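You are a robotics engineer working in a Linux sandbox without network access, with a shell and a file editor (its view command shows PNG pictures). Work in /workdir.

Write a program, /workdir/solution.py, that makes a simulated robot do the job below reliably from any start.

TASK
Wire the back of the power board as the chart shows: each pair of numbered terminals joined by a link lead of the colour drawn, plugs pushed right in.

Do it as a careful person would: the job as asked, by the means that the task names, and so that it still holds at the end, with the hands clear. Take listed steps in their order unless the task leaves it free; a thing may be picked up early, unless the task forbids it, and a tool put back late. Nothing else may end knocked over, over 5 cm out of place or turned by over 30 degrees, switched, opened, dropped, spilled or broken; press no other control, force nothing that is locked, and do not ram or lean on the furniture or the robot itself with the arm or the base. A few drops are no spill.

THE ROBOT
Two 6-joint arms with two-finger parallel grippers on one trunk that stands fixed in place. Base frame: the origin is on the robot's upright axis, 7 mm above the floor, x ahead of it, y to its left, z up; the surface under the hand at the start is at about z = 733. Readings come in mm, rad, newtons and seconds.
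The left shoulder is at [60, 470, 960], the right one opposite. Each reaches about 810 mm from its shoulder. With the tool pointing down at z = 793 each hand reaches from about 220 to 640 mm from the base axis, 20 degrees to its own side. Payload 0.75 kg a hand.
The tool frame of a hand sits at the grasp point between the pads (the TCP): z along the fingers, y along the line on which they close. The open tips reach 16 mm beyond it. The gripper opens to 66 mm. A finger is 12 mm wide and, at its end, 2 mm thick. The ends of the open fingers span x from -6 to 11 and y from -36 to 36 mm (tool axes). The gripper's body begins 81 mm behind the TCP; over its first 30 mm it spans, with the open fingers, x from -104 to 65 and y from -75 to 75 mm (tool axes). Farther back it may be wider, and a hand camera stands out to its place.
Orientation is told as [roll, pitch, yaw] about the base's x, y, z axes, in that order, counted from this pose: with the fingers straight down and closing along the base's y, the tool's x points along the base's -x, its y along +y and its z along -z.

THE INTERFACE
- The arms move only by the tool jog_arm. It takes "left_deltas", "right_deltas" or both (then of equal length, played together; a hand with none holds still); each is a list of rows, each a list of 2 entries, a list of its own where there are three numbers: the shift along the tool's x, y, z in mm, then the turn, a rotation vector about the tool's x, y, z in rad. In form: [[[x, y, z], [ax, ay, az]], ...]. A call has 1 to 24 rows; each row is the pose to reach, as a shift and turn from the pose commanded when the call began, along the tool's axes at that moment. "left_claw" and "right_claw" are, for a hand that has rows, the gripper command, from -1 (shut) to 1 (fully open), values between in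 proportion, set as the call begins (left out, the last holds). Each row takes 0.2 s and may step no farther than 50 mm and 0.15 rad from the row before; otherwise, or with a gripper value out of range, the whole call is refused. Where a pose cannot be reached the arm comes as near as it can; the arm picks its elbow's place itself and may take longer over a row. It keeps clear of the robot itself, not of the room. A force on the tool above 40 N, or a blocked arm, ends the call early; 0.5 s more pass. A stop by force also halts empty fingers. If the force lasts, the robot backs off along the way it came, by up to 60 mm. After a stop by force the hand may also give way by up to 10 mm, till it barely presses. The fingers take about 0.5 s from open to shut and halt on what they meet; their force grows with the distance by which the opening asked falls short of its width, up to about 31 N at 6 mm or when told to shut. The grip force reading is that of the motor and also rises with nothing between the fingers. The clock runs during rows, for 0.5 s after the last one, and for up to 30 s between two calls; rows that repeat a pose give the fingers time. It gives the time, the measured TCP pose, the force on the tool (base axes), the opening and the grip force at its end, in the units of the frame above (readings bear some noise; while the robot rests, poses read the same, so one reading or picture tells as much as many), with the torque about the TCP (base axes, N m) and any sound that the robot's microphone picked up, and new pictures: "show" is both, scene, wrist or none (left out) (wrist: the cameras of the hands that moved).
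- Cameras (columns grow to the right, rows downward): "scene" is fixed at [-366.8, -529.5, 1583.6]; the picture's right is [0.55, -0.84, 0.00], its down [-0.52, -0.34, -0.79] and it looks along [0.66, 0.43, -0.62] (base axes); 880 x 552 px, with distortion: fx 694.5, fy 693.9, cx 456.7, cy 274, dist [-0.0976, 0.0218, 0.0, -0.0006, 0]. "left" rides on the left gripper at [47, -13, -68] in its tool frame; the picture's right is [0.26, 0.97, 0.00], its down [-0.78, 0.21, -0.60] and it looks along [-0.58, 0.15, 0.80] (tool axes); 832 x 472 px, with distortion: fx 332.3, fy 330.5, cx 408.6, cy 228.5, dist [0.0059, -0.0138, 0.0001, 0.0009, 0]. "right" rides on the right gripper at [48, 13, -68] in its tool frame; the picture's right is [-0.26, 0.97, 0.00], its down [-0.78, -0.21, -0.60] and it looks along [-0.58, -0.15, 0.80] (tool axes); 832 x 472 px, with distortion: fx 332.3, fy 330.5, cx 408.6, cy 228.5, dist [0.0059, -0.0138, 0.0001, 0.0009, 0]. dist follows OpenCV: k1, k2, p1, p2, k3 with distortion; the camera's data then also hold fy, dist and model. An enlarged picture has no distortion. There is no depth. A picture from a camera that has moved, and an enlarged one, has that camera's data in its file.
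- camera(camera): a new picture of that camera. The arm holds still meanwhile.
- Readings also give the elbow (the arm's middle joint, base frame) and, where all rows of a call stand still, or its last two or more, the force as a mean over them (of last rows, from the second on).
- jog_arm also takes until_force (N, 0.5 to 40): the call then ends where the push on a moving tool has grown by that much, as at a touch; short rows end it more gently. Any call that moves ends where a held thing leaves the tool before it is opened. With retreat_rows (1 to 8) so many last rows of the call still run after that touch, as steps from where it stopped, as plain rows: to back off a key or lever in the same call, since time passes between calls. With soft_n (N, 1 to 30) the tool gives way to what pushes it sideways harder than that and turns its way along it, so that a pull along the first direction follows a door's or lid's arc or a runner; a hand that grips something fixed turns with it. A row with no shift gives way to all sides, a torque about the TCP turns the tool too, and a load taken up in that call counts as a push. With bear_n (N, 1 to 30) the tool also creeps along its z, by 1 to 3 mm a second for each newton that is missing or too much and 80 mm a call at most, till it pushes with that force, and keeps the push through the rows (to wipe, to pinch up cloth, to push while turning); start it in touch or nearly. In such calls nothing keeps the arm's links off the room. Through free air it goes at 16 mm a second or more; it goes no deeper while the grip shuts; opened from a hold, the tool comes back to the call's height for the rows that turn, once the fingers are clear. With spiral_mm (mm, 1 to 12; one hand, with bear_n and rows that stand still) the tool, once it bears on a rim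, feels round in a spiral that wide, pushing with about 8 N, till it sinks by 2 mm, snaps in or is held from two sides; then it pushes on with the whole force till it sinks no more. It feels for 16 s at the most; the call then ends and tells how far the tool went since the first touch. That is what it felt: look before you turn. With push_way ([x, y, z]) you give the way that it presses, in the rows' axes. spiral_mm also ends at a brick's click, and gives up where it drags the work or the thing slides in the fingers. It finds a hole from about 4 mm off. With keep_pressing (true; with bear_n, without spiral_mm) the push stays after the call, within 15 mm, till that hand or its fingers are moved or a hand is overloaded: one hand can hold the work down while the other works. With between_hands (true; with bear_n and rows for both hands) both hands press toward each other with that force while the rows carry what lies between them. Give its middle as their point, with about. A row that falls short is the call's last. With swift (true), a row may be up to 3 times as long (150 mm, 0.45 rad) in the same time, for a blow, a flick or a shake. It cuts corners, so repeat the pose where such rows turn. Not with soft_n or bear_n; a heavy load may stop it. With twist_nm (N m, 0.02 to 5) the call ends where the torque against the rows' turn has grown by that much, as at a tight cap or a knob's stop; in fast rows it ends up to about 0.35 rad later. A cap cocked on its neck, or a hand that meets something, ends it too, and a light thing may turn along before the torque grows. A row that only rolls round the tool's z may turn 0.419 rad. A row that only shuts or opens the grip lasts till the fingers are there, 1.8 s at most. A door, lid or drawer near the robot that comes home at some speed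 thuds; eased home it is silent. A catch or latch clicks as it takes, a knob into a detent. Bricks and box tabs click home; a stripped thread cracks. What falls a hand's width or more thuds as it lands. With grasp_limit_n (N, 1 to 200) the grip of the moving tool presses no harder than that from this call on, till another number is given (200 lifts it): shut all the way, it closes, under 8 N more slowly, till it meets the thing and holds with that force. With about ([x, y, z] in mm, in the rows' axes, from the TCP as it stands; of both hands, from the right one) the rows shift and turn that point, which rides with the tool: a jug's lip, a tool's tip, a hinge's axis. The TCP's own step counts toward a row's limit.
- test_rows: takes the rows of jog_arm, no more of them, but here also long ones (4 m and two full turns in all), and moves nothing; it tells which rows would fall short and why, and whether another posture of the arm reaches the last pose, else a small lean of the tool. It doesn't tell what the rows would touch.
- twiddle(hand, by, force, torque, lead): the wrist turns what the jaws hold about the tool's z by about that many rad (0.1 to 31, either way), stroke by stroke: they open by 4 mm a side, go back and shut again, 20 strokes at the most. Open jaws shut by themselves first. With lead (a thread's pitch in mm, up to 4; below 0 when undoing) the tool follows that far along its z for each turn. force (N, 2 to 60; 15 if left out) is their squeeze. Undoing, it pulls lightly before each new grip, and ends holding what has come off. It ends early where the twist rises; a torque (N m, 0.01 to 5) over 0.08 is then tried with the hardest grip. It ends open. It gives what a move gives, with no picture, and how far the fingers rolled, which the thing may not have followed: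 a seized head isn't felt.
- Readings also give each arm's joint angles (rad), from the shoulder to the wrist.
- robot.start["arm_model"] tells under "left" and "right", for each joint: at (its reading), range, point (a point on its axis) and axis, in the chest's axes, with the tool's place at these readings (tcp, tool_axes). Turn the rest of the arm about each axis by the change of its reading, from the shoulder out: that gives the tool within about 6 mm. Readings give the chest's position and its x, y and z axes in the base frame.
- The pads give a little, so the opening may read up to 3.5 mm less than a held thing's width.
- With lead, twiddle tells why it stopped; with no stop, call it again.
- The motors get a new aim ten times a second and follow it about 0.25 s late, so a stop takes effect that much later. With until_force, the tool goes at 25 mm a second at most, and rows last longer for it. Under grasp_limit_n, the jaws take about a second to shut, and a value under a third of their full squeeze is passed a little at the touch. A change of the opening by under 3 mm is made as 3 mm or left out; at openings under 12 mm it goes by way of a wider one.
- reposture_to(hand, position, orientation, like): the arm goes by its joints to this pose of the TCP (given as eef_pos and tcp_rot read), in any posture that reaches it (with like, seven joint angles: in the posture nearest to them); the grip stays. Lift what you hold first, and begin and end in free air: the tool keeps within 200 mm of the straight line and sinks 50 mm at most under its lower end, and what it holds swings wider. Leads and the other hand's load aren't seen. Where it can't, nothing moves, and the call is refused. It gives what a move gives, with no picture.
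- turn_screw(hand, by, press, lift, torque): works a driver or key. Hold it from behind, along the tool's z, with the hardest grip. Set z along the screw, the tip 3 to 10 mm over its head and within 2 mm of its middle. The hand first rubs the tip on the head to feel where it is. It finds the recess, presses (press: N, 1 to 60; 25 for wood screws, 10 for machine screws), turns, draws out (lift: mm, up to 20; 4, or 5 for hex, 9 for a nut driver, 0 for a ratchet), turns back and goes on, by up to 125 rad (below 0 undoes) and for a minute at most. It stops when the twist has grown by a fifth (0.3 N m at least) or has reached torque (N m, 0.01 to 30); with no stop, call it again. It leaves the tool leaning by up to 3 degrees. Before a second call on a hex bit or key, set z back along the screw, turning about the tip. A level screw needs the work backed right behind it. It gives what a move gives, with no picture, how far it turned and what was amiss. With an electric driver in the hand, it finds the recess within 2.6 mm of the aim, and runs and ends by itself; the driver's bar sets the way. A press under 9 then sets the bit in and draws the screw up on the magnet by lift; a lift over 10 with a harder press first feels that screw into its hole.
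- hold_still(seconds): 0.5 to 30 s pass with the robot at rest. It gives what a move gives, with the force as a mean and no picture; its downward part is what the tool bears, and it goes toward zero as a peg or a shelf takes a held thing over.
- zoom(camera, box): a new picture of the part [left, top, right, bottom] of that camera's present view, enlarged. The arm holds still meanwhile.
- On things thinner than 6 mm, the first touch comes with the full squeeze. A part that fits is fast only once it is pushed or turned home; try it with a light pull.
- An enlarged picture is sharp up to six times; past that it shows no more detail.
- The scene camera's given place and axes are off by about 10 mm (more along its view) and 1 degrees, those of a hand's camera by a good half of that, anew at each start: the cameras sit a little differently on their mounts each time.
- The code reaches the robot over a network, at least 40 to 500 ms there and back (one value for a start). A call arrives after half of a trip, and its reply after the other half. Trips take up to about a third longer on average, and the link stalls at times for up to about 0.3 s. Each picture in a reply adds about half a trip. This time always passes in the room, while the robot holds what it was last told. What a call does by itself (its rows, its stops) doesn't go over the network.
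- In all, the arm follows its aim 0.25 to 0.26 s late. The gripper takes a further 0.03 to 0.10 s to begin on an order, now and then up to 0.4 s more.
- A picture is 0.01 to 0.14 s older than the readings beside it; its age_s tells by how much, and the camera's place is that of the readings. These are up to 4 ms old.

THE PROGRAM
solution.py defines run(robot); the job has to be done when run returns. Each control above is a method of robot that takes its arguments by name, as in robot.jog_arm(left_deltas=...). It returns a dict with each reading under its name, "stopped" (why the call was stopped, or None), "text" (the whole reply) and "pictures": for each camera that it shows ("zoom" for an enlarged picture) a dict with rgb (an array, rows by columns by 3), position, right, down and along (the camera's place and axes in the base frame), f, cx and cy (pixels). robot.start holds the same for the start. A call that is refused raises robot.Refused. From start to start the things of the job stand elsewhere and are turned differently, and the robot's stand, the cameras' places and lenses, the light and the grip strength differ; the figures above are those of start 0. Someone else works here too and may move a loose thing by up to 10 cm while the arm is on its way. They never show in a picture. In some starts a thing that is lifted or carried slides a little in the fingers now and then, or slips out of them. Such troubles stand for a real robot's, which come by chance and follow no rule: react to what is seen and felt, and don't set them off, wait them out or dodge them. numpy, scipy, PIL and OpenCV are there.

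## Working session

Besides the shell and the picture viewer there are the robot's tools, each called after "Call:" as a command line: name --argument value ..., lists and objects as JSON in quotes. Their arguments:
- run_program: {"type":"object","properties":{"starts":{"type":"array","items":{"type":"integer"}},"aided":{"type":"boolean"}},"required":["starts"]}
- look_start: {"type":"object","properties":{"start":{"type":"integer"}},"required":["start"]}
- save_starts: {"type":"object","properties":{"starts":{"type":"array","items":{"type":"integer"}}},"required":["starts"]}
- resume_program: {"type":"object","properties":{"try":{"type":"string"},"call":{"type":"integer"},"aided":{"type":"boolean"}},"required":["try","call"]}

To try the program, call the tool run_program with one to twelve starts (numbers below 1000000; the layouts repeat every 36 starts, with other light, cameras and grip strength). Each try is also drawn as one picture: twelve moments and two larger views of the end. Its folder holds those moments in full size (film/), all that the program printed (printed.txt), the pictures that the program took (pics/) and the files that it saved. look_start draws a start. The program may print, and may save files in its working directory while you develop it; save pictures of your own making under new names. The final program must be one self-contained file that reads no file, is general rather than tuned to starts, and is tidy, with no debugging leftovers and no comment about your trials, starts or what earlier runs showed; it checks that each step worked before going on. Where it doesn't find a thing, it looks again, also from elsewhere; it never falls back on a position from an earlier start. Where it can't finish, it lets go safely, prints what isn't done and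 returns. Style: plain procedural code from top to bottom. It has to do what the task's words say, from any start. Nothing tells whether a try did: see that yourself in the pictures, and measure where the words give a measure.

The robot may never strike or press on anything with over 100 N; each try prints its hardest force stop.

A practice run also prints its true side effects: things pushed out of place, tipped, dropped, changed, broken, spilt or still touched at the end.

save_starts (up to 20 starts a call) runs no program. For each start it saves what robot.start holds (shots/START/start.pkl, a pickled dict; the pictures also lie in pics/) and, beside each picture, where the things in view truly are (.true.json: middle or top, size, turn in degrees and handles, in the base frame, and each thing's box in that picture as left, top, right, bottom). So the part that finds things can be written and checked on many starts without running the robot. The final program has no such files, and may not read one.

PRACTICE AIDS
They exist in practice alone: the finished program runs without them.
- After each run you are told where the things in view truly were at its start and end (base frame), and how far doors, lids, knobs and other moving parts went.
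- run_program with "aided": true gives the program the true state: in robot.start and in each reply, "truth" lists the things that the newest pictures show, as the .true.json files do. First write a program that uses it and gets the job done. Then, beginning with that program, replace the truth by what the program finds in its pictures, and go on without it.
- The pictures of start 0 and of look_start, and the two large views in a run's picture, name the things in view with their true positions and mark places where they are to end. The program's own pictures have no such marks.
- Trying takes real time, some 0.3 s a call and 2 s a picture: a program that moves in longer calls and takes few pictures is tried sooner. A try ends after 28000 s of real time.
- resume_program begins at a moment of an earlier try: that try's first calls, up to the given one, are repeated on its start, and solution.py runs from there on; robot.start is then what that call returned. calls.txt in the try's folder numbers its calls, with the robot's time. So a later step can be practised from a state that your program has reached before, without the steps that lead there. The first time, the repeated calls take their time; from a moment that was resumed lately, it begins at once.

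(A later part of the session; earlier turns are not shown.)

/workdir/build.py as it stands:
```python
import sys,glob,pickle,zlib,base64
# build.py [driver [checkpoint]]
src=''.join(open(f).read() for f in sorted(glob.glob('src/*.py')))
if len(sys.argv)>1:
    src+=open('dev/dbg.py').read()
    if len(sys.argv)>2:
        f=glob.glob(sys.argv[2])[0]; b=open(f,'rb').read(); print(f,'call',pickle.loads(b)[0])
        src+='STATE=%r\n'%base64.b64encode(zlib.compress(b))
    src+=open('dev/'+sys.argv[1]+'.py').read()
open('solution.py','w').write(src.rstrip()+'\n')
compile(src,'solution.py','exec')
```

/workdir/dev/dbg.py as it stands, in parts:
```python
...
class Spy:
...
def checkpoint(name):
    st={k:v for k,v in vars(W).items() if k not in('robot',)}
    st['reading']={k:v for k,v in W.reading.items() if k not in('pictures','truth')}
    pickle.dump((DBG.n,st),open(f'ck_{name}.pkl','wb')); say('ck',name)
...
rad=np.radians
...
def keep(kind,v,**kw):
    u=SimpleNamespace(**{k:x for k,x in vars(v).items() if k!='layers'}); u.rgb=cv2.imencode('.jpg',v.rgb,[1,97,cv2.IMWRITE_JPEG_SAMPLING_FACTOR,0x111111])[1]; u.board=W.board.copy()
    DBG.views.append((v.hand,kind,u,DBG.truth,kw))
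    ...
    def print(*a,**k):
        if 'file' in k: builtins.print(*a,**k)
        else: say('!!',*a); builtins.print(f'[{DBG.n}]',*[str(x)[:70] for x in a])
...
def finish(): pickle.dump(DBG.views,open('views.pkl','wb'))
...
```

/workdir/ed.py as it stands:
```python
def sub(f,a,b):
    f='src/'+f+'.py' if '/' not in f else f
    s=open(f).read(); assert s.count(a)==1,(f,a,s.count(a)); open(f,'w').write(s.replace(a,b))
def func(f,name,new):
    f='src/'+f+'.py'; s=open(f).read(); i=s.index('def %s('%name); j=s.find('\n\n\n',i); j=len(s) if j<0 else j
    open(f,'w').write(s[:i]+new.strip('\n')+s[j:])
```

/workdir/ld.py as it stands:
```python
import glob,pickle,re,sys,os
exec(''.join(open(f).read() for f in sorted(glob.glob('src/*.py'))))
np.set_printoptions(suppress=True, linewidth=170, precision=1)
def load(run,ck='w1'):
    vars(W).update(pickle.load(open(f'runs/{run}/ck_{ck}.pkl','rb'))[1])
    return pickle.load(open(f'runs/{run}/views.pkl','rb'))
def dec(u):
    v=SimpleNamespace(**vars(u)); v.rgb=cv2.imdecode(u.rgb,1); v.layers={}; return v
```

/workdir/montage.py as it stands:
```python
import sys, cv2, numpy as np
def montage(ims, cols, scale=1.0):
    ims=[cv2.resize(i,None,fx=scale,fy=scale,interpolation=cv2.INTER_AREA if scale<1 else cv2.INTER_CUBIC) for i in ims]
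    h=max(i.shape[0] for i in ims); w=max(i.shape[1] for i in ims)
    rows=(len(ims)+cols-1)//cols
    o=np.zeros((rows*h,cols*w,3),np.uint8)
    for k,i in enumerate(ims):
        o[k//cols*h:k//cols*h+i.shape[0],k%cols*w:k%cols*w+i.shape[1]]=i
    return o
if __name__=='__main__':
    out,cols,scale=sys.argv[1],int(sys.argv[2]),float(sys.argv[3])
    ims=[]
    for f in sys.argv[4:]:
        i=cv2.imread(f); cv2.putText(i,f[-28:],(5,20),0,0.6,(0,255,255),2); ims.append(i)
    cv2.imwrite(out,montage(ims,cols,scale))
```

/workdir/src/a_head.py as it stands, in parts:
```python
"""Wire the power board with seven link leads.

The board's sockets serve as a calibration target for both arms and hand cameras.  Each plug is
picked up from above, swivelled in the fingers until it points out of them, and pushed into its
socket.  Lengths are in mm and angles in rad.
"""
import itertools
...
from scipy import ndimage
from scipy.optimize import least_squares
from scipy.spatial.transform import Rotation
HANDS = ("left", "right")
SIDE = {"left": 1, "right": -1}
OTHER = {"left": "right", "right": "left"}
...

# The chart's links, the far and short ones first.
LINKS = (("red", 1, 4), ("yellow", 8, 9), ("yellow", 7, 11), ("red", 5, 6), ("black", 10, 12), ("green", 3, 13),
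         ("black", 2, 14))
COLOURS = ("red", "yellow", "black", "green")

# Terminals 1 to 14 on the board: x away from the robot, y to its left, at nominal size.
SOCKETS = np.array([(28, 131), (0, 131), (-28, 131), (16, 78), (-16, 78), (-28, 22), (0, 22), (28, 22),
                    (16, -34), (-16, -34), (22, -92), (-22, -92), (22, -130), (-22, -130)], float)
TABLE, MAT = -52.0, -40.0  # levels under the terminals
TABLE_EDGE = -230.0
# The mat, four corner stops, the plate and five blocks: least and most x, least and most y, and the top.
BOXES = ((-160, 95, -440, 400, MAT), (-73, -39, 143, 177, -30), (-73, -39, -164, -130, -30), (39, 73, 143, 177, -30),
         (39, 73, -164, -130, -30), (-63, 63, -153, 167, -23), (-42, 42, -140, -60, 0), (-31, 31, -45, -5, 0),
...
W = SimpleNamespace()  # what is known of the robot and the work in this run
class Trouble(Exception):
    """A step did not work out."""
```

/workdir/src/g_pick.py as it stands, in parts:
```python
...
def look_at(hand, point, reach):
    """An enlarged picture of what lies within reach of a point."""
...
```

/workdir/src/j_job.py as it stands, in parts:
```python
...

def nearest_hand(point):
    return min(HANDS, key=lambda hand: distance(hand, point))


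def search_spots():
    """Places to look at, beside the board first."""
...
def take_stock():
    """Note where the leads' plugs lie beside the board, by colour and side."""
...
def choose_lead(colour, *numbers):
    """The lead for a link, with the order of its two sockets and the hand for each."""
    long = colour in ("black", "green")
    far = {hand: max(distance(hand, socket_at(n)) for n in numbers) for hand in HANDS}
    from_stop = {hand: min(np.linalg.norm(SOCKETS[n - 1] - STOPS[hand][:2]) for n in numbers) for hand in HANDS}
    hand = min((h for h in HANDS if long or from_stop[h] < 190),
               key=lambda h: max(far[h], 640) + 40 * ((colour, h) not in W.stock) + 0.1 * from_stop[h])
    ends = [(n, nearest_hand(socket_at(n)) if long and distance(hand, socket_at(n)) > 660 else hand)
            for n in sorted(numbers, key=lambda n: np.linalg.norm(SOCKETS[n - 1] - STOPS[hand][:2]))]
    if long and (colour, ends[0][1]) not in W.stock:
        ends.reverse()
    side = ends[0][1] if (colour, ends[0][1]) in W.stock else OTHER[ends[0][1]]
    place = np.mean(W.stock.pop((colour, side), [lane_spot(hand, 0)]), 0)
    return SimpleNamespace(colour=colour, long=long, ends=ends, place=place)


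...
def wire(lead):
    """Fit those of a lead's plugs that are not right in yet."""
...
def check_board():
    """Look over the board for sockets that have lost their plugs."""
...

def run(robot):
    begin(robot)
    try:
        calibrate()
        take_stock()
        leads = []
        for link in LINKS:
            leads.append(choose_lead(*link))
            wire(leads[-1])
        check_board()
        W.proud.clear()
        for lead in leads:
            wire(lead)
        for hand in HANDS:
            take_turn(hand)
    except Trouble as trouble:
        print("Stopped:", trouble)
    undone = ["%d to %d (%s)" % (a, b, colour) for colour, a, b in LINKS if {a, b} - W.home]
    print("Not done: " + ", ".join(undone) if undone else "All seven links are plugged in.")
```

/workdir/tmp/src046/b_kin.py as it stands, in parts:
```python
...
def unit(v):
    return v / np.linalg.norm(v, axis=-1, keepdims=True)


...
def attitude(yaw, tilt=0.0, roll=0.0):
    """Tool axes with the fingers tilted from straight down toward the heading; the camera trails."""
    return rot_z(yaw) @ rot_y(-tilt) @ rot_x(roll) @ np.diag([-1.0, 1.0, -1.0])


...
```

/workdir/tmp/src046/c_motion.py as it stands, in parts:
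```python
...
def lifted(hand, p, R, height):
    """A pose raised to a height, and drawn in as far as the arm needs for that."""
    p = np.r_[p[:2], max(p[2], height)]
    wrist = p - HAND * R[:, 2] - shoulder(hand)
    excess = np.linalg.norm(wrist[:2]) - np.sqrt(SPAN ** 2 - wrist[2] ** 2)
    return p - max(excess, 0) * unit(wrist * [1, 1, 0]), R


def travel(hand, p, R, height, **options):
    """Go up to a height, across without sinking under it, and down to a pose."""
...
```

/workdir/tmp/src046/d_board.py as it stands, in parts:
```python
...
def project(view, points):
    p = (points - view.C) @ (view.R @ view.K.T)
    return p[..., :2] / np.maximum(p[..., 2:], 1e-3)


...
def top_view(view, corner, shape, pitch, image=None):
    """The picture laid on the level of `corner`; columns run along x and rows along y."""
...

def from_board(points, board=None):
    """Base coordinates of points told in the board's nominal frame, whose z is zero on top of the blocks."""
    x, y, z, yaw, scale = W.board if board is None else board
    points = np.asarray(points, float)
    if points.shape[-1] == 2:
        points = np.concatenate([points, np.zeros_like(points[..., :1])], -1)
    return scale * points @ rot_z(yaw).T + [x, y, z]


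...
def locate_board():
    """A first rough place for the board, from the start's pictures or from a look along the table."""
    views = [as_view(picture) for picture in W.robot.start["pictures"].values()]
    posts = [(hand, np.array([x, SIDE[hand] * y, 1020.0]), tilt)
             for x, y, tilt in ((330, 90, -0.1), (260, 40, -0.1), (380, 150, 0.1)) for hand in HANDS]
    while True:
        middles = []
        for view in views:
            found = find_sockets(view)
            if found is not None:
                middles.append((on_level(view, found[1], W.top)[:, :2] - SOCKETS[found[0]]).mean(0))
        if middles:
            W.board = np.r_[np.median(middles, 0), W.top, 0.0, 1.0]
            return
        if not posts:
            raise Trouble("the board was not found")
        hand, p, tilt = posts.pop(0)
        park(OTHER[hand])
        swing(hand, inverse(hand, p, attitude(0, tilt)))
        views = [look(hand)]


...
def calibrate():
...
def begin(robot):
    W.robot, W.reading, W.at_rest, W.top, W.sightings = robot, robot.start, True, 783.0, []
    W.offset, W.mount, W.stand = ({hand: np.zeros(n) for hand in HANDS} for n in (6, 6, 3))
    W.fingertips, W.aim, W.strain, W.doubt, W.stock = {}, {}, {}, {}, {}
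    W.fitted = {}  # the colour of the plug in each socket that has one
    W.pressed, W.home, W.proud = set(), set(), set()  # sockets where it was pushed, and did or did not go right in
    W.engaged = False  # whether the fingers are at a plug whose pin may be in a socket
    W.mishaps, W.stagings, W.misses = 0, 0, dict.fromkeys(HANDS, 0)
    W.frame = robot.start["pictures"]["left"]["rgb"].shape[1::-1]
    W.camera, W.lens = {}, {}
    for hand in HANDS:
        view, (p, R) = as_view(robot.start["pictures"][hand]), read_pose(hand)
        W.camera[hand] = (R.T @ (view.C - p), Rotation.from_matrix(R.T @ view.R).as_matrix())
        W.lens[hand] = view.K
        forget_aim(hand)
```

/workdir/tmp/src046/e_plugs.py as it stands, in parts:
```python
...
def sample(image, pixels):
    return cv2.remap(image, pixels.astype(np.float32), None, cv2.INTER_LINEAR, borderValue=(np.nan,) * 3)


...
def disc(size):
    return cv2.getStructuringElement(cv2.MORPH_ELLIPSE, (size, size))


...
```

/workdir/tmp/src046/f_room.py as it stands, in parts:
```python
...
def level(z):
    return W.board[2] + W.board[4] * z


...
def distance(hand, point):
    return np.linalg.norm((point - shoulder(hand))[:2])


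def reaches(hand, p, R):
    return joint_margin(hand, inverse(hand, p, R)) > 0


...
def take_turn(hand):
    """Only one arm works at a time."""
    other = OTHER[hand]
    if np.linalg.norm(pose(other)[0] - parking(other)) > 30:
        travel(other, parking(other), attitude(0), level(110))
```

Call:
run_program --starts '[2,4,6,10,26,34]' --aided true

```text
start 2: the program ran to its end; ended at 93 s after 74 calls; force stops 0; side effects: none; picture: runs/051_start2/film.png
truly, at the start (base frame, mm): yellow link lead middle [582.0, 331.0, 737.0]; yellow link plug middle [528.0, 388.0, 740.0], turned 55.0 degrees; yellow link plug middle [510.0, 361.0, 740.0], turned 55.0 degrees; green link lead middle [551.0, 204.0, 753.0]; green link plug middle [495.0, 221.0, 751.0], turned 36.0 degrees; green link plug middle [442.0, 251.0, 751.0], turned 74.0 degrees; red link lead middle [509.0, 143.0, 750.0]; red link plug middle [453.0, 197.0, 752.0], turned 35.0 degrees; red link plug middle [459.0, 83.0, 752.0], turned 158.0 degrees; black link lead middle [533.0, 80.0, 748.0]; black link plug middle [438.0, 151.0, 751.0], turned 57.0 degrees; black link plug middle [435.0, 121.0, 751.0], turned 86.0 degrees; yellow link lead middle [538.0, -656.0, 737.0]; yellow link plug middle [519.0, -595.0, 740.0], turned 64.0 degrees; yellow link plug middle [446.0, -623.0, 740.0], turned 50.0 degrees; black link lead middle [442.0, -345.0, 749.0]
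truly, at the end (base frame, mm): yellow link lead middle [582.0, 331.0, 737.0]; yellow link plug middle [528.0, 388.0, 740.0], turned 55.0 degrees; yellow link plug middle [510.0, 361.0, 740.0], turned 55.0 degrees; green link lead middle [551.0, 204.0, 753.0]; green link plug middle [495.0, 221.0, 751.0], turned 36.0 degrees; green link plug middle [442.0, 251.0, 751.0], turned 74.0 degrees; red link lead middle [509.0, 143.0, 750.0]; red link plug middle [453.0, 197.0, 752.0], turned 35.0 degrees; red link plug middle [459.0, 83.0, 752.0], turned 158.0 degrees; black link lead middle [533.0, 80.0, 748.0]; black link plug middle [438.0, 151.0, 751.0], turned 57.0 degrees; black link plug middle [435.0, 121.0, 751.0], turned 86.0 degrees; yellow link lead middle [538.0, -656.0, 737.0]; yellow link plug middle [519.0, -595.0, 740.0], turned 64.0 degrees; yellow link plug middle [446.0, -623.0, 740.0], turned 50.0 degrees; black link lead middle [442.0, -345.0, 749.0]

start 4: the program ran to its end; ended at 118 s after 74 calls; force stops 0; side effects: none; picture: runs/051_start4/film.png
truly, at the start (base frame, mm): yellow link lead middle [708.0, 395.0, 738.0]; yellow link plug middle [669.0, 462.0, 741.0], turned 44.0 degrees; yellow link plug middle [613.0, 361.0, 741.0], turned 103.0 degrees; green link lead middle [446.0, 253.0, 750.0]; green link plug middle [327.0, 238.0, 752.0], turned 113.0 degrees; green link plug middle [344.0, 269.0, 752.0], turned 85.0 degrees; red link lead middle [425.0, 209.0, 750.0]; red link plug middle [347.0, 230.0, 752.0], turned 90.0 degrees; red link plug middle [368.0, 206.0, 752.0], turned 67.0 degrees; black link lead middle [512.0, 143.0, 749.0]; black link plug middle [400.0, 172.0, 752.0], turned 99.0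 degrees; black link plug middle [400.0, 138.0, 752.0], turned 68.0 degrees; yellow link lead middle [493.0, -649.0, 738.0]; yellow link plug middle [389.0, -654.0, 741.0], turned 114.0 degrees; yellow link plug middle [467.0, -690.0, 741.0], turned 86.0 degrees; black link lead middle [526.0, -296.0, 749.0]
truly, at the end (base frame, mm): yellow link lead middle [708.0, 395.0, 738.0]; yellow link plug middle [669.0, 462.0, 741.0], turned 44.0 degrees; yellow link plug middle [613.0, 361.0, 741.0], turned 103.0 degrees; green link lead middle [446.0, 253.0, 750.0]; green link plug middle [327.0, 238.0, 752.0], turned 113.0 degrees; green link plug middle [344.0, 269.0, 752.0], turned 85.0 degrees; red link lead middle [425.0, 209.0, 750.0]; red link plug middle [347.0, 230.0, 752.0], turned 90.0 degrees; red link plug middle [368.0, 206.0, 752.0], turned 67.0 degrees; black link lead middle [512.0, 143.0, 749.0]; black link plug middle [400.0, 172.0, 752.0], turned 99.0 degrees; black link plug middle [400.0, 138.0, 752.0], turned 68.0 degrees; yellow link lead middle [493.0, -649.0, 738.0]; yellow link plug middle [389.0, -654.0, 741.0], turned 114.0 degrees; yellow link plug middle [467.0, -690.0, 741.0], turned 86.0 degrees; black link lead middle [526.0, -296.0, 749.0]

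start 6: the program ran to its end; ended at 155 s after 106 calls; force stops 0; side effects: none; picture: runs/051_start6/film.png
truly, at the start (base frame, mm): yellow link lead middle [649.0, 440.0, 744.0]; yellow link plug middle [548.0, 451.0, 747.0], turned 86.0 degrees; yellow link plug middle [618.0, 398.0, 747.0], turned 70.0 degrees; green link lead middle [444.0, 285.0, 757.0]; green link plug middle [377.0, 333.0, 759.0], turned 131.0 degrees; green link plug middle [333.0, 326.0, 759.0], turned 35.0 degrees; red link lead middle [427.0, 267.0, 756.0]; red link plug middle [346.0, 267.0, 759.0], turned 90.0 degrees; red link plug middle [377.0, 234.0, 759.0], turned 84.0 degrees; black link lead middle [446.0, 212.0, 757.0]; black link plug middle [330.0, 230.0, 759.0], turned 65.0 degrees; black link plug middle [363.0, 154.0, 759.0], turned 153.0 degrees; yellow link lead middle [362.0, -557.0, 744.0]; yellow link plug middle [284.0, -537.0, 747.0], turned 84.0 degrees; yellow link plug middle [283.0, -580.0, 747.0], turned 99.0 degrees; black link lead middle [410.0, -319.0, 756.0]
truly, at the end (base frame, mm): yellow link lead middle [649.0, 440.0, 744.0]; yellow link plug middle [548.0, 451.0, 747.0], turned 86.0 degrees; yellow link plug middle [618.0, 398.0, 747.0], turned 70.0 degrees; green link lead middle [444.0, 285.0, 757.0]; green link plug middle [377.0, 333.0, 759.0], turned 131.0 degrees; green link plug middle [333.0, 326.0, 759.0], turned 35.0 degrees; red link lead middle [427.0, 267.0, 756.0]; red link plug middle [346.0, 267.0, 759.0], turned 90.0 degrees; red link plug middle [377.0, 234.0, 759.0], turned 84.0 degrees; black link lead middle [446.0, 212.0, 757.0]; black link plug middle [330.0, 230.0, 759.0], turned 65.0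 degrees; black link plug middle [363.0, 154.0, 759.0], turned 153.0 degrees; yellow link lead middle [362.0, -557.0, 744.0]; yellow link plug middle [284.0, -537.0, 747.0], turned 84.0 degrees; yellow link plug middle [283.0, -580.0, 747.0], turned 99.0 degrees; black link lead middle [410.0, -319.0, 756.0]

start 10: the program ran to its end; ended at 120 s after 74 calls; force stops 0; side effects: none; picture: runs/051_start10/film.png
truly, at the start (base frame, mm): yellow link lead middle [619.0, 622.0, 749.0]; yellow link plug middle [543.0, 617.0, 749.0], turned 86.0 degrees; yellow link plug middle [543.0, 627.0, 749.0], turned 83.0 degrees; green link lead middle [502.0, 411.0, 758.0]; green link plug middle [414.0, 428.0, 760.0], turned 28.0 degrees; green link plug middle [405.0, 390.0, 761.0], turned 88.0 degrees; red link lead middle [436.0, 328.0, 758.0]; red link plug middle [382.0, 380.0, 760.0], turned 72.0 degrees; red link plug middle [368.0, 333.0, 760.0], turned 45.0 degrees; black link lead middle [476.0, 319.0, 758.0]; black link plug middle [385.0, 244.0, 760.0], turned 100.0 degrees; black link plug middle [387.0, 282.0, 760.0], turned 93.0 degrees; yellow link lead middle [618.0, -491.0, 746.0]; yellow link plug middle [557.0, -441.0, 749.0], turned 62.0 degrees; yellow link plug middle [542.0, -469.0, 749.0], turned 62.0 degrees; black link lead middle [520.0, -102.0, 757.0]
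truly, at the end (base frame, mm): yellow link lead middle [619.0, 622.0, 749.0]; yellow link plug middle [543.0, 617.0, 749.0], turned 86.0 degrees; yellow link plug middle [543.0, 627.0, 749.0], turned 83.0 degrees; green link lead middle [502.0, 411.0, 758.0]; green link plug middle [414.0, 428.0, 760.0], turned 28.0 degrees; green link plug middle [405.0, 390.0, 761.0], turned 88.0 degrees; red link lead middle [436.0, 328.0, 758.0]; red link plug middle [382.0, 380.0, 760.0], turned 72.0 degrees; red link plug middle [368.0, 333.0, 760.0], turned 45.0 degrees; black link lead middle [476.0, 319.0, 758.0]; black link plug middle [385.0, 244.0, 760.0], turned 100.0 degrees; black link plug middle [387.0, 282.0, 760.0], turned 93.0 degrees; yellow link lead middle [618.0, -491.0, 746.0]; yellow link plug middle [557.0, -441.0, 749.0], turned 62.0 degrees; yellow link plug middle [542.0, -469.0, 749.0], turned 62.0 degrees; black link lead middle [520.0, -102.0, 757.0]

start 26: the program ran to its end; ended at 106 s after 74 calls; force stops 0; side effects: none; picture: runs/051_start26/film.png
truly, at the start (base frame, mm): yellow link lead middle [602.0, 524.0, 752.0]; yellow link plug middle [519.0, 528.0, 754.0], turned 102.0 degrees; yellow link plug middle [532.0, 499.0, 754.0], turned 81.0 degrees; green link lead middle [533.0, 389.0, 763.0]; green link plug middle [404.0, 415.0, 766.0], turned 96.0 degrees; green link plug middle [446.0, 379.0, 766.0], turned 53.0 degrees; red link lead middle [493.0, 299.0, 763.0]; red link plug middle [466.0, 324.0, 766.0], turned 87.0 degrees; red link plug middle [399.0, 316.0, 766.0], turned 78.0 degrees; black link lead middle [521.0, 238.0, 763.0]; black link plug middle [413.0, 280.0, 766.0], turned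 83.0 degrees; black link plug middle [400.0, 214.0, 766.0], turned 85.0 degrees; yellow link lead middle [670.0, -574.0, 752.0]; yellow link plug middle [640.0, -497.0, 754.0], turned 37.0 degrees; yellow link plug middle [609.0, -525.0, 754.0], turned 32.0 degrees; black link lead middle [458.0, -220.0, 764.0]
truly, at the end (base frame, mm): yellow link lead middle [602.0, 524.0, 752.0]; yellow link plug middle [519.0, 528.0, 754.0], turned 102.0 degrees; yellow link plug middle [532.0, 499.0, 754.0], turned 81.0 degrees; green link lead middle [533.0, 389.0, 763.0]; green link plug middle [404.0, 415.0, 766.0], turned 96.0 degrees; green link plug middle [446.0, 379.0, 766.0], turned 53.0 degrees; red link lead middle [493.0, 299.0, 763.0]; red link plug middle [466.0, 324.0, 766.0], turned 87.0 degrees; red link plug middle [399.0, 316.0, 766.0], turned 78.0 degrees; black link lead middle [521.0, 238.0, 763.0]; black link plug middle [413.0, 280.0, 766.0], turned 83.0 degrees; black link plug middle [400.0, 214.0, 766.0], turned 85.0 degrees; yellow link lead middle [670.0, -574.0, 752.0]; yellow link plug middle [640.0, -497.0, 754.0], turned 37.0 degrees; yellow link plug middle [609.0, -525.0, 754.0], turned 32.0 degrees; black link lead middle [458.0, -220.0, 764.0]

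start 34: the program ran to its end; ended at 147 s after 89 calls; force stops 0; side effects: none; picture: runs/051_start34/film.png
truly, at the start (base frame, mm): yellow link lead middle [555.0, 489.0, 744.0]; yellow link plug middle [477.0, 543.0, 747.0], turned 43.0 degrees; yellow link plug middle [512.0, 503.0, 748.0], turned 27.0 degrees; green link lead middle [434.0, 273.0, 758.0]; green link plug middle [330.0, 348.0, 759.0], turned 80.0 degrees; green link plug middle [369.0, 324.0, 760.0], turned 19.0 degrees; red link lead middle [385.0, 244.0, 757.0]; red link plug middle [327.0, 277.0, 759.0], turned 88.0 degrees; red link plug middle [311.0, 208.0, 759.0], turned 128.0 degrees; black link lead middle [458.0, 214.0, 758.0]; black link plug middle [348.0, 200.0, 760.0], turned 92.0 degrees; black link plug middle [360.0, 170.0, 759.0], turned 133.0 degrees; yellow link lead middle [498.0, -598.0, 744.0]; yellow link plug middle [452.0, -532.0, 747.0], turned 47.0 degrees; yellow link plug middle [430.0, -556.0, 747.0], turned 47.0 degrees; black link lead middle [425.0, -264.0, 757.0]
truly, at the end (base frame, mm): yellow link lead middle [555.0, 489.0, 744.0]; yellow link plug middle [477.0, 543.0, 747.0], turned 43.0 degrees; yellow link plug middle [512.0, 503.0, 748.0], turned 27.0 degrees; green link lead middle [434.0, 273.0, 758.0]; green link plug middle [330.0, 348.0, 759.0], turned 80.0 degrees; green link plug middle [369.0, 324.0, 760.0], turned 19.0 degrees; red link lead middle [385.0, 244.0, 757.0]; red link plug middle [327.0, 277.0, 759.0], turned 88.0 degrees; red link plug middle [311.0, 208.0, 759.0], turned 128.0 degrees; black link lead middle [458.0, 214.0, 758.0]; black link plug middle [348.0, 200.0, 760.0], turned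 92.0 degrees; black link plug middle [360.0, 170.0, 759.0], turned 133.0 degrees; yellow link lead middle [498.0, -598.0, 744.0]; yellow link plug middle [452.0, -532.0, 747.0], turned 47.0 degrees; yellow link plug middle [430.0, -556.0, 747.0], turned 47.0 degrees; black link lead middle [425.0, -264.0, 757.0]
```

```bash
cd /workdir; cat > t65.py <<'EOF'
exec(open('ld.py').read())
from montage import montage
ims=[]
for s in (2,4,6,10,26,34):
    V=load(f'051_start{s}')
    tops=[]
    for e in V:
        if e[1]=='cal' and e[4]['found'] is not None:
            v=dec(e[2]); ids,px=e[4]['found']; H=cv2.findHomography(px,2*([180,60]-SOCKETS[ids][:,::-1]))[0]
            tops.append(cv2.warpPerspective(v.rgb,H,(700,240)))
    print(s,len(tops),sum(e[1]=='cal' for e in V),[x is not None for x in W.fingertips.values()])
    C=[dec(e[2]) for e in V if e[1]=='chartzoom']
    im=np.zeros((474,832,3),np.uint8); im[:240,:700]=np.median(tops,0)
    ims+=[cv2.resize(C[0].rgb,(832,474))[...,::-1],cv2.resize(C[3].rgb,(832,474))[...,::-1],im[...,::-1]]
cv2.imwrite('tmp/m.png',montage(ims,3,.5))
EOF
python3 t65.py
```

```text
2 18 18 [True, True]
4 17 18 [True, True]
6 22 28 [True, True]
10 17 18 [True, True]
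26 17 18 [True, True]
34 20 23 [True, True]
```

View /workdir/tmp/m.png

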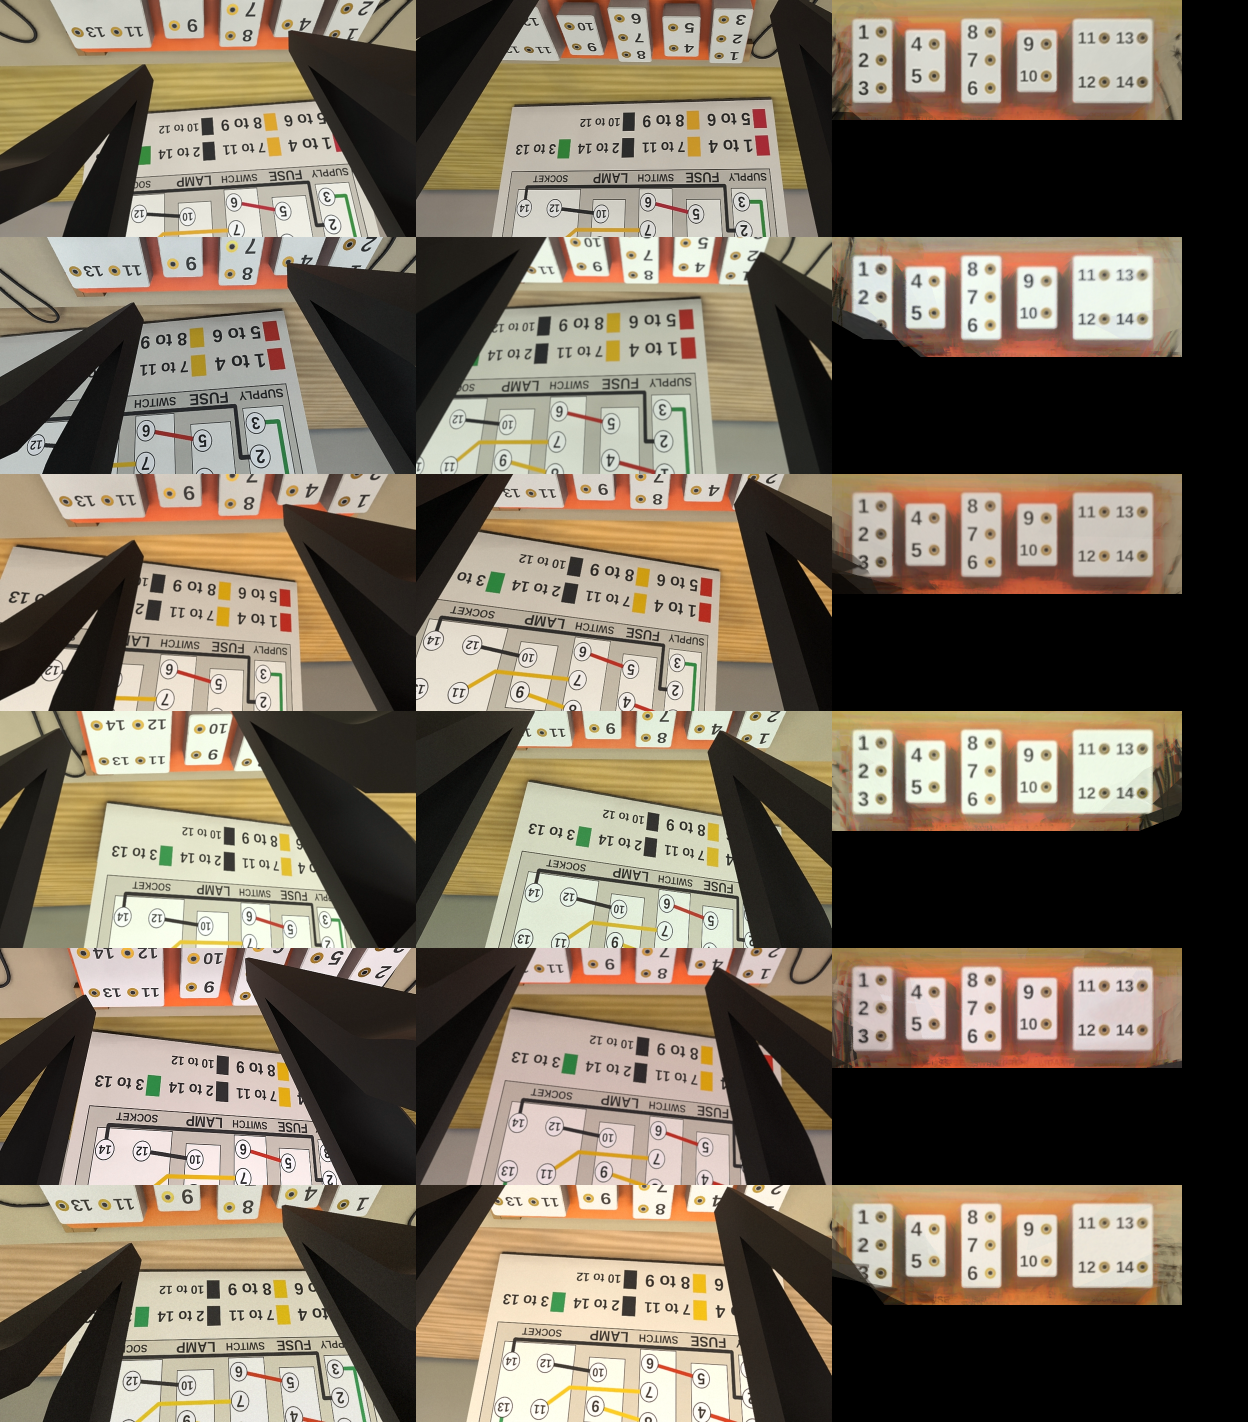

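```bash
cd /workdir; cp -r src tmp/src050; cat > src/i_chart.py <<'EOF'
# ---------------------------------------------------------------- the chart

def ink(rgb, size):
    """How dark or coloured each pixel is against the white around it, from 0 to 1."""
    least = cv2.GaussianBlur(rgb.astype(np.float32), (0, 0), 0.7).min(2) + 10
    return 1 - least / cv2.morphologyEx(least, cv2.MORPH_CLOSE, np.ones((size, size), np.uint8))


def glyph(patch):
    """A printed number, cut to its outline and brought to one size and strength."""
    x, y, width, height = cv2.boundingRect(np.uint8(patch >= 0.55 * patch.max()))
    shape = cv2.GaussianBlur(cv2.resize(patch[y:y + height, x:x + width], (24, 24)), (0, 0), 1.0)
    return unit((shape - shape.mean()).ravel() + 1e-9)


def find_legend(view):
    """The legend's entries, each a swatch and its text, cut upright out of a picture; or None."""
    corner = from_board([220, 0, 0]) - [160, 340, 0]
    solid = cv2.morphologyEx(ink(top_view(view, corner, (680, 320), 1.0), 41), cv2.MORPH_OPEN, disc(11)) > 0.35
    _, _, stats, middles = cv2.connectedComponentsWithStats(np.uint8(solid))
    blobs = np.array([corner + [x, y, 0] for (x, y), area in zip(middles, stats[:, 4]) if 250 < area < 2000])
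    for first, below, last in itertools.permutations(blobs, 3):
        along, down = (last - first) / 3, below - first
        if np.linalg.norm(along - [0, -95, 0]) > 50 or np.linalg.norm(down - [-65, 0, 0]) > 55:
            continue
        gaps = np.linalg.norm((first + SWATCHES @ [along, down])[:, None] - blobs, axis=2)
        if gaps.min(1).max() < 25:
            H = cv2.findHomography(SWATCHES, project(view, blobs[gaps.argmin(1)]))[0]
            entry = np.mgrid[0:0.89:0.005, -0.4:0.4:0.0125].T
            return [cv2.remap(view.rgb, cv2.perspectiveTransform(np.float32(at + entry), H), None, cv2.INTER_CUBIC)
                    for at in SWATCHES]
    return None


def read_legend(view):
    """The links that a picture of the legend lists, and how well the least certain number matches its terminal's."""
    colours, numbers = [], []
    for entry in find_legend(view) or []:
        red, green, blue = np.log(entry[24:40, :8].mean((0, 1)) + 12) - np.log(np.percentile(entry, 70, (0, 1)) + 12)
        colours.append("red" if red - green > 0.5 else "green" if green - red > 0.3 else
                       "yellow" if green - blue > 0.4 else "black")
        text = ink(entry, 45)[:, 24:]
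        columns = np.nonzero(text.max(0) >= 0.55 * text.max())[0]
        words = np.split(columns, np.sort(np.argsort(np.diff(columns))[-2:]) + 1)
        numbers += [glyph(text[:, word[0]:word[-1] + 1]) for word in (words[0], words[-1])]
    if not colours:
        return [], 0
    match = np.array(numbers) @ np.transpose([glyph(np.median(patches, 0)) for patches in W.labels])
    words, terminals = linear_sum_assignment(-match)
    return list(zip(colours, *(terminals.reshape(-1, 2).T + 1).tolist())), match[words, terminals].min()


def read_chart():
    """The chart's links in the order of work: short leads before long ones, and from the far side to the near."""
    def turn(link):
        ends = SOCKETS[np.array(link[1:]) - 1]
        return link[0] in LONG_COLOURS, np.linalg.norm(ends[0] - ends[1]) > 150, -ends[:, 0].sum()

    near = nearest_hand(W.board[:3])
    for hand, (x, z, tilt) in itertools.product((near, OTHER[near]), ((-10, 180, 0.72), (10, 220, 0.58), (-40, 170, 0.85))):
        take_turn(hand)
        R = attitude(W.board[3] - 0.15 * SIDE[hand], tilt)
        travel(hand, *lifted(hand, from_board([x, 0, z]), R, 0), level(100), width=66)
        links, match = read_legend(look_at(hand, from_board([210, 0, 0]), 170))
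        if match > 0.6:
            return sorted(links, key=turn)
    raise Trouble("the chart could not be read")


EOF
cat > /tmp/e1.py <<'EOF'
from ed import *
sub('a_head','import least_squares','import least_squares, linear_sum_assignment')
sub('a_head','''# The chart's links, the far and short ones first.
LINKS = (("red", 1, 4), ("yellow", 8, 9), ("yellow", 7, 11), ("red", 5, 6), ("black", 10, 12), ("green", 3, 13),
         ("black", 2, 14))
COLOURS = ("red", "yellow", "black", "green")
''','''COLOURS = ("red", "yellow", "black", "green")
LONG_COLOURS = ("black", "green")  # these leads reach from end to end of the board
SWATCHES = np.array([divmod(k, 2) for k in range(7)], float)  # column and row of the entries in the chart's legend
''')
sub('a_head','''"""Wire the power board with seven link leads.

The board's sockets serve as a calibration target for both arms and hand cameras.  Each plug is
picked up from above, swivelled in the fingers until it points out of them, and pushed into its
socket.  Lengths are in mm and angles in rad.
''','''"""Wire the power board with link leads as its chart shows.

The board's sockets serve as a calibration target for both arms and hand cameras.  The links are
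read from the chart's legend.  Each plug is picked up from above, swivelled in the fingers until it
points out of them, and pushed into its socket.  Lengths are in mm and angles in rad.
''')
sub('d_board','def from_board(','''def note_labels(view, ids, pixels):
    """Keep the number that is printed beside each of the sockets in a picture."""
    H, grey = cv2.findHomography(SOCKETS[ids], pixels)[0], view.rgb.mean(2, np.float32)
    for i in ids:
        y, x = np.mgrid[25 if i < 9 else 27.5:6.9:-0.5, 10:-10:-0.5]
        patch = sample(grey, cv2.perspectiveTransform(SOCKETS[i] + np.transpose([x, y]), H))
        W.labels[i].append(1 - np.nan_to_num(patch / (np.nanpercentile(patch, 80) + 1), nan=1))


def from_board(''')
sub('d_board','''                if found is not None:
                    W.sightings''','''                if found is not None:
                    note_labels(view, *found)
                    W.sightings''')
sub('d_board','''    W.fitted = {}''','''    W.labels = [[] for _ in SOCKETS]
    W.fitted = {}''')
sub('j_job','''def nearest_hand(point):
    return min(HANDS, key=lambda hand: distance(hand, point))


''','')
sub('f_room','def reaches(','''def nearest_hand(point):
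    return min(HANDS, key=lambda hand: distance(hand, point))


def reaches(''')
sub('j_job','colour in ("black", "green")','colour in LONG_COLOURS')
func('j_job','run','''
def run(robot):
    begin(robot)
    links, leads = [], []
    try:
        calibrate()
        links = read_chart()
        take_stock()
        for link in links:
            leads.append(choose_lead(*link))
            wire(leads[-1])
        check_board()
        W.proud.clear()
        for lead in leads:
            wire(lead)
        for hand in HANDS:
            take_turn(hand)
    except Trouble as trouble:
        print("Stopped:", trouble)
    for title, done in (("Plugged in:", True), ("Not done:", False)):
        names = ["%d to %d (%s)" % (a, b, colour) for colour, a, b in links if ({a, b} <= W.home) == done]
        if names or not (links or done):
            print(title, ", ".join(names) or "all links")
''')
EOF
PYTHONPATH=. python3 /tmp/e1.py; echo >> src/j_job.py
cat > dev/e25.py <<'EOF'
def run(robot):
    global read_legend
    begin(Spy(robot)); calibrate(); real=read_legend
    def read_legend(v):
        keep('chart',v)
        try: print(real(v))
        except Exception as e: print(repr(e))
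        return [],0
    try: read_chart()
    except Trouble as e: print(e)
    checkpoint('w1'); finish()
EOF
python3 build.py e25
cat > t66.py <<'EOF'
exec(open('ld.py').read())
from montage import montage
ims=[]
for s in (2,6,10,34):
    V=load(f'051_start{s}'); W.labels=[[] for _ in SOCKETS]
    for e in V:
        if e[1]=='cal' and e[4]['found'] is not None: note_labels(dec(e[2]),*e[4]['found'])
    ims.append(np.hstack([glyph(np.median(p,0)).reshape(24,24) for p in W.labels]))
    for e in V:
        if e[1]=='chartzoom': print(s,read_legend(dec(e[2])))
cv2.imwrite('tmp/m.png',cv2.resize(128-1500*np.vstack(ims),None,fx=2,fy=2).clip(0,255).astype(np.uint8))
EOF
python3 t66.py
```

```text
2 ([], 0)
2 ([], 0)
2 ([], 0)
2 ([], 0)
6 ([], 0)
6 ([], 0)
6 ([], 0)
6 ([], 0)
10 ([], 0)
10 ([], 0)
10 ([], 0)
10 ([], 0)
34 ([], 0)
34 ([], 0)
34 ([], 0)
34 ([], 0)
numpy/lib/_nanfunctions_impl.py:1406: RuntimeWarning: All-NaN slice encountered
  return _nanquantile_unchecked(
```

View /workdir/tmp/m.png

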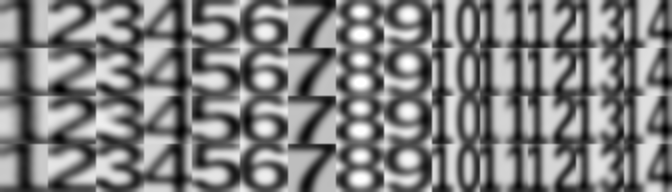

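```bash
cd /workdir; cat > /tmp/e1.py <<'EOF'
from ed import *
sub('d_board','''        W.labels[i].append(1 - np.nan_to_num(patch / (np.nanpercentile(patch, 80) + 1), nan=1))
''','''        if np.isfinite(patch).all():
            W.labels[i].append(1 - patch / (np.percentile(patch, 80) + 1))
''')
sub('i_chart','''    match = np.array(numbers) @ np.transpose([glyph(np.median(patches, 0)) for patches in W.labels])
''','''    match = np.transpose([numbers @ glyph(np.median(patches, 0)) if patches else np.ones(14) for patches in W.labels])
''')
EOF
PYTHONPATH=. python3 /tmp/e1.py
cat > t66.py <<'EOF'
exec(open('ld.py').read())
ims=[]
for s in (2,4,6,10,26,34):
    V=load(f'051_start{s}'); W.labels=[[] for _ in SOCKETS]
    for e in V:
        if e[1]=='cal' and e[4]['found'] is not None: note_labels(dec(e[2]),*e[4]['found'])
    view=dec([e for e in V if e[1]=='chartzoom'][3][2])
    corner = from_board([220, 0, 0]) - [160, 340, 0]; top=top_view(view, corner, (680, 320), 1.0)
    solid = cv2.morphologyEx(ink(top, 41), cv2.MORPH_OPEN, disc(11)) > 0.35
    _, _, stats, middles = cv2.connectedComponentsWithStats(np.uint8(solid)); print([len(p) for p in W.labels],np.c_[middles,stats[:,4]].astype(int).tolist() if s==2 else '')
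    top[solid&~(cv2.erode(np.uint8(solid),None)>0)]=(0,255,255); ims.append(top[...,::-1])
cv2.imwrite('tmp/m.png',cv2.resize(np.hstack(ims),None,fx=.75,fy=.75))
EOF
python3 t66.py
```

```text
[14, 13, 12, 15, 14, 16, 18, 17, 17, 16, 16, 13, 15, 12] [[158, 338, 208414], [108, 4, 258], [171, 3, 124], [316, 6, 104], [4, 98, 149], [5, 153, 220], [196, 216, 1344], [5, 202, 211], [207, 323, 1380], [127, 350, 849], [218, 431, 1379], [137, 442, 862], [4, 475, 122], [146, 534, 830], [229, 538, 1354]]
[11, 9, 7, 11, 11, 15, 17, 17, 17, 15, 17, 13, 14, 12] 
[14, 12, 9, 18, 15, 21, 21, 21, 19, 20, 17, 20, 17, 16] 
[11, 11, 10, 13, 11, 12, 15, 15, 15, 12, 12, 11, 12, 9] 
[12, 11, 9, 14, 12, 15, 17, 17, 15, 15, 14, 13, 13, 14] 
[13, 12, 8, 15, 13, 15, 17, 19, 17, 18, 16, 16, 16, 14] 
```

View /workdir/tmp/m.png

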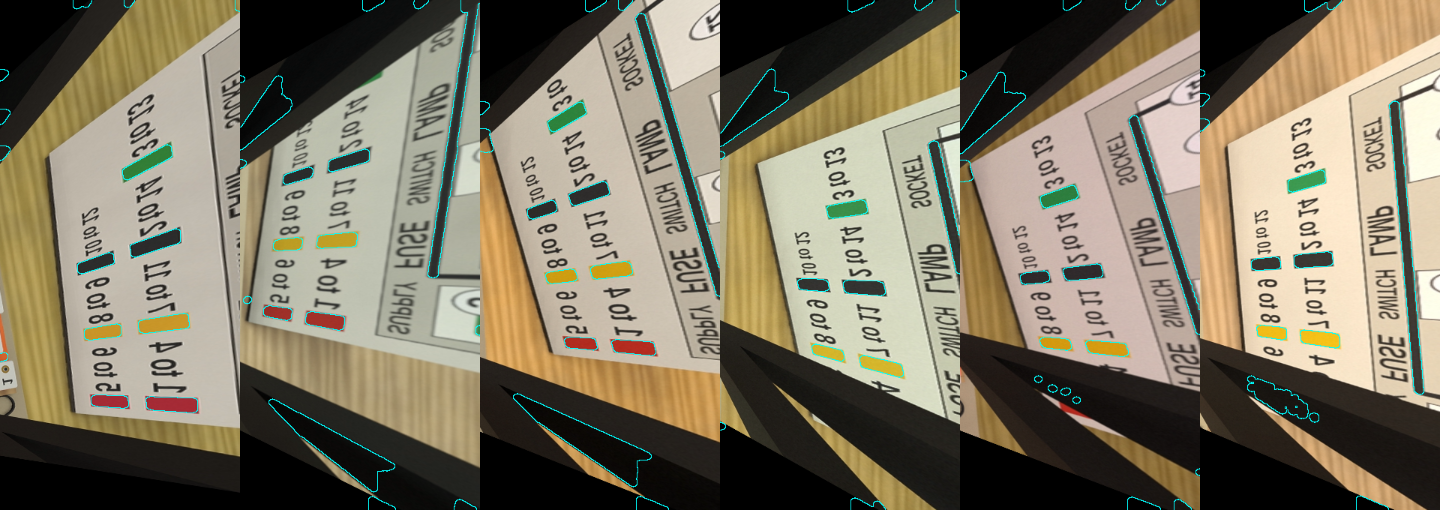

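```bash
cd /workdir; cat > /tmp/e1.py <<'EOF'
from ed import *
func('i_chart','find_legend','''
def find_legend(view):
    """The legend's entries, each a swatch and its text, cut upright out of a picture; none unless all are seen."""
    sheet = np.mgrid[-340:340, -140:140].T @ [(0, -1, 0), (-0.4, 0, -0.92)]
    pixels = np.float32(project(view, from_board(LEGEND + sheet)))
    solid = cv2.morphologyEx(ink(cv2.remap(view.rgb, pixels, None, cv2.INTER_LINEAR), 41), cv2.MORPH_OPEN, disc(9))
    _, _, stats, middles = cv2.connectedComponentsWithStats(np.uint8(solid > 0.35))
    blobs = middles[(stats[:, cv2.CC_STAT_AREA] > 200) & (stats[:, cv2.CC_STAT_AREA] < 1000)]
    for first, below, last in itertools.permutations(blobs, 3):
        along, down = (last - first) / 3, below - first
        if np.linalg.norm(along - [85, 0]) > 45 or np.linalg.norm(down - [0, 37]) > 20:
            continue
        gaps = np.linalg.norm((first + SWATCHES @ [along, down])[:, None] - blobs, axis=2)
        if gaps.min(1).max() < 20:
            H = cv2.findHomography(SWATCHES, sample(pixels, blobs[None, gaps.argmin(1)]))[0]
            entry = np.mgrid[0:0.88:0.005, -0.4:0.4:0.0125].T
            return [cv2.remap(view.rgb, cv2.perspectiveTransform(np.float32(at + entry), H), None, cv2.INTER_CUBIC)
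                    for at in SWATCHES]
    return []
''')
sub('i_chart','find_legend(view) or []','find_legend(view)')
sub('i_chart','from_board([210, 0, 0])','from_board(LEGEND)')
sub('a_head','''TABLE_EDGE = -230.0
''','''TABLE_EDGE = -230.0
LEGEND = np.array([205.0, 0.0, 0.0])  # about where the chart's legend stands, behind the board
''')
EOF
PYTHONPATH=. python3 /tmp/e1.py
cat > t66.py <<'EOF'
exec(open('ld.py').read())
V=load(f'051_start2'); W.labels=[[] for _ in SOCKETS]
for e in V:
    if e[1]=='cal' and e[4]['found'] is not None: note_labels(dec(e[2]),*e[4]['found'])
view=dec([e for e in V if e[1]=='chartzoom'][3][2]); print(read_legend(view))
cv2.imwrite('tmp/m.png',np.hstack(find_legend(view))[...,::-1])
EOF
python3 t66.py; python3 build.py e25
```

```text
([('red', 1, 4), ('red', 5, 6), ('yellow', 7, 11), ('yellow', 8, 9), ('black', 2, 14), ('black', 10, 12), ('green', 3, 13)], np.float32(0.89742386))
```

View /workdir/tmp/m.png

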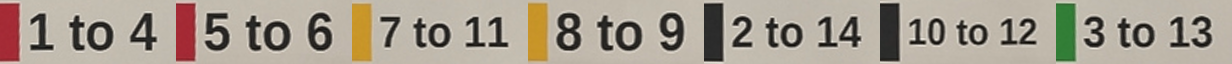

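```bash
cd /workdir; cat > dev/e25.py <<'EOF'
def run(robot):
    global read_legend
    begin(Spy(robot)); calibrate(); real=read_legend; out=[]
    TRUE=[('red',1,4),('red',5,6),('yellow',7,11),('yellow',8,9),('black',2,14),('black',10,12),('green',3,13)]
    def read_legend(v):
        keep('chart',v)
        try: l,m=real(v); out.append('%s%.2f'%('' if l==TRUE else 'WRONG' if l else 'none',m))
        except Exception as e: out.append(repr(e))
        return [],0
    try: read_chart()
    except Trouble as e: print(*out,e)
    checkpoint('w1'); finish()
EOF
python3 build.py e25
```

```text
(no output)
```

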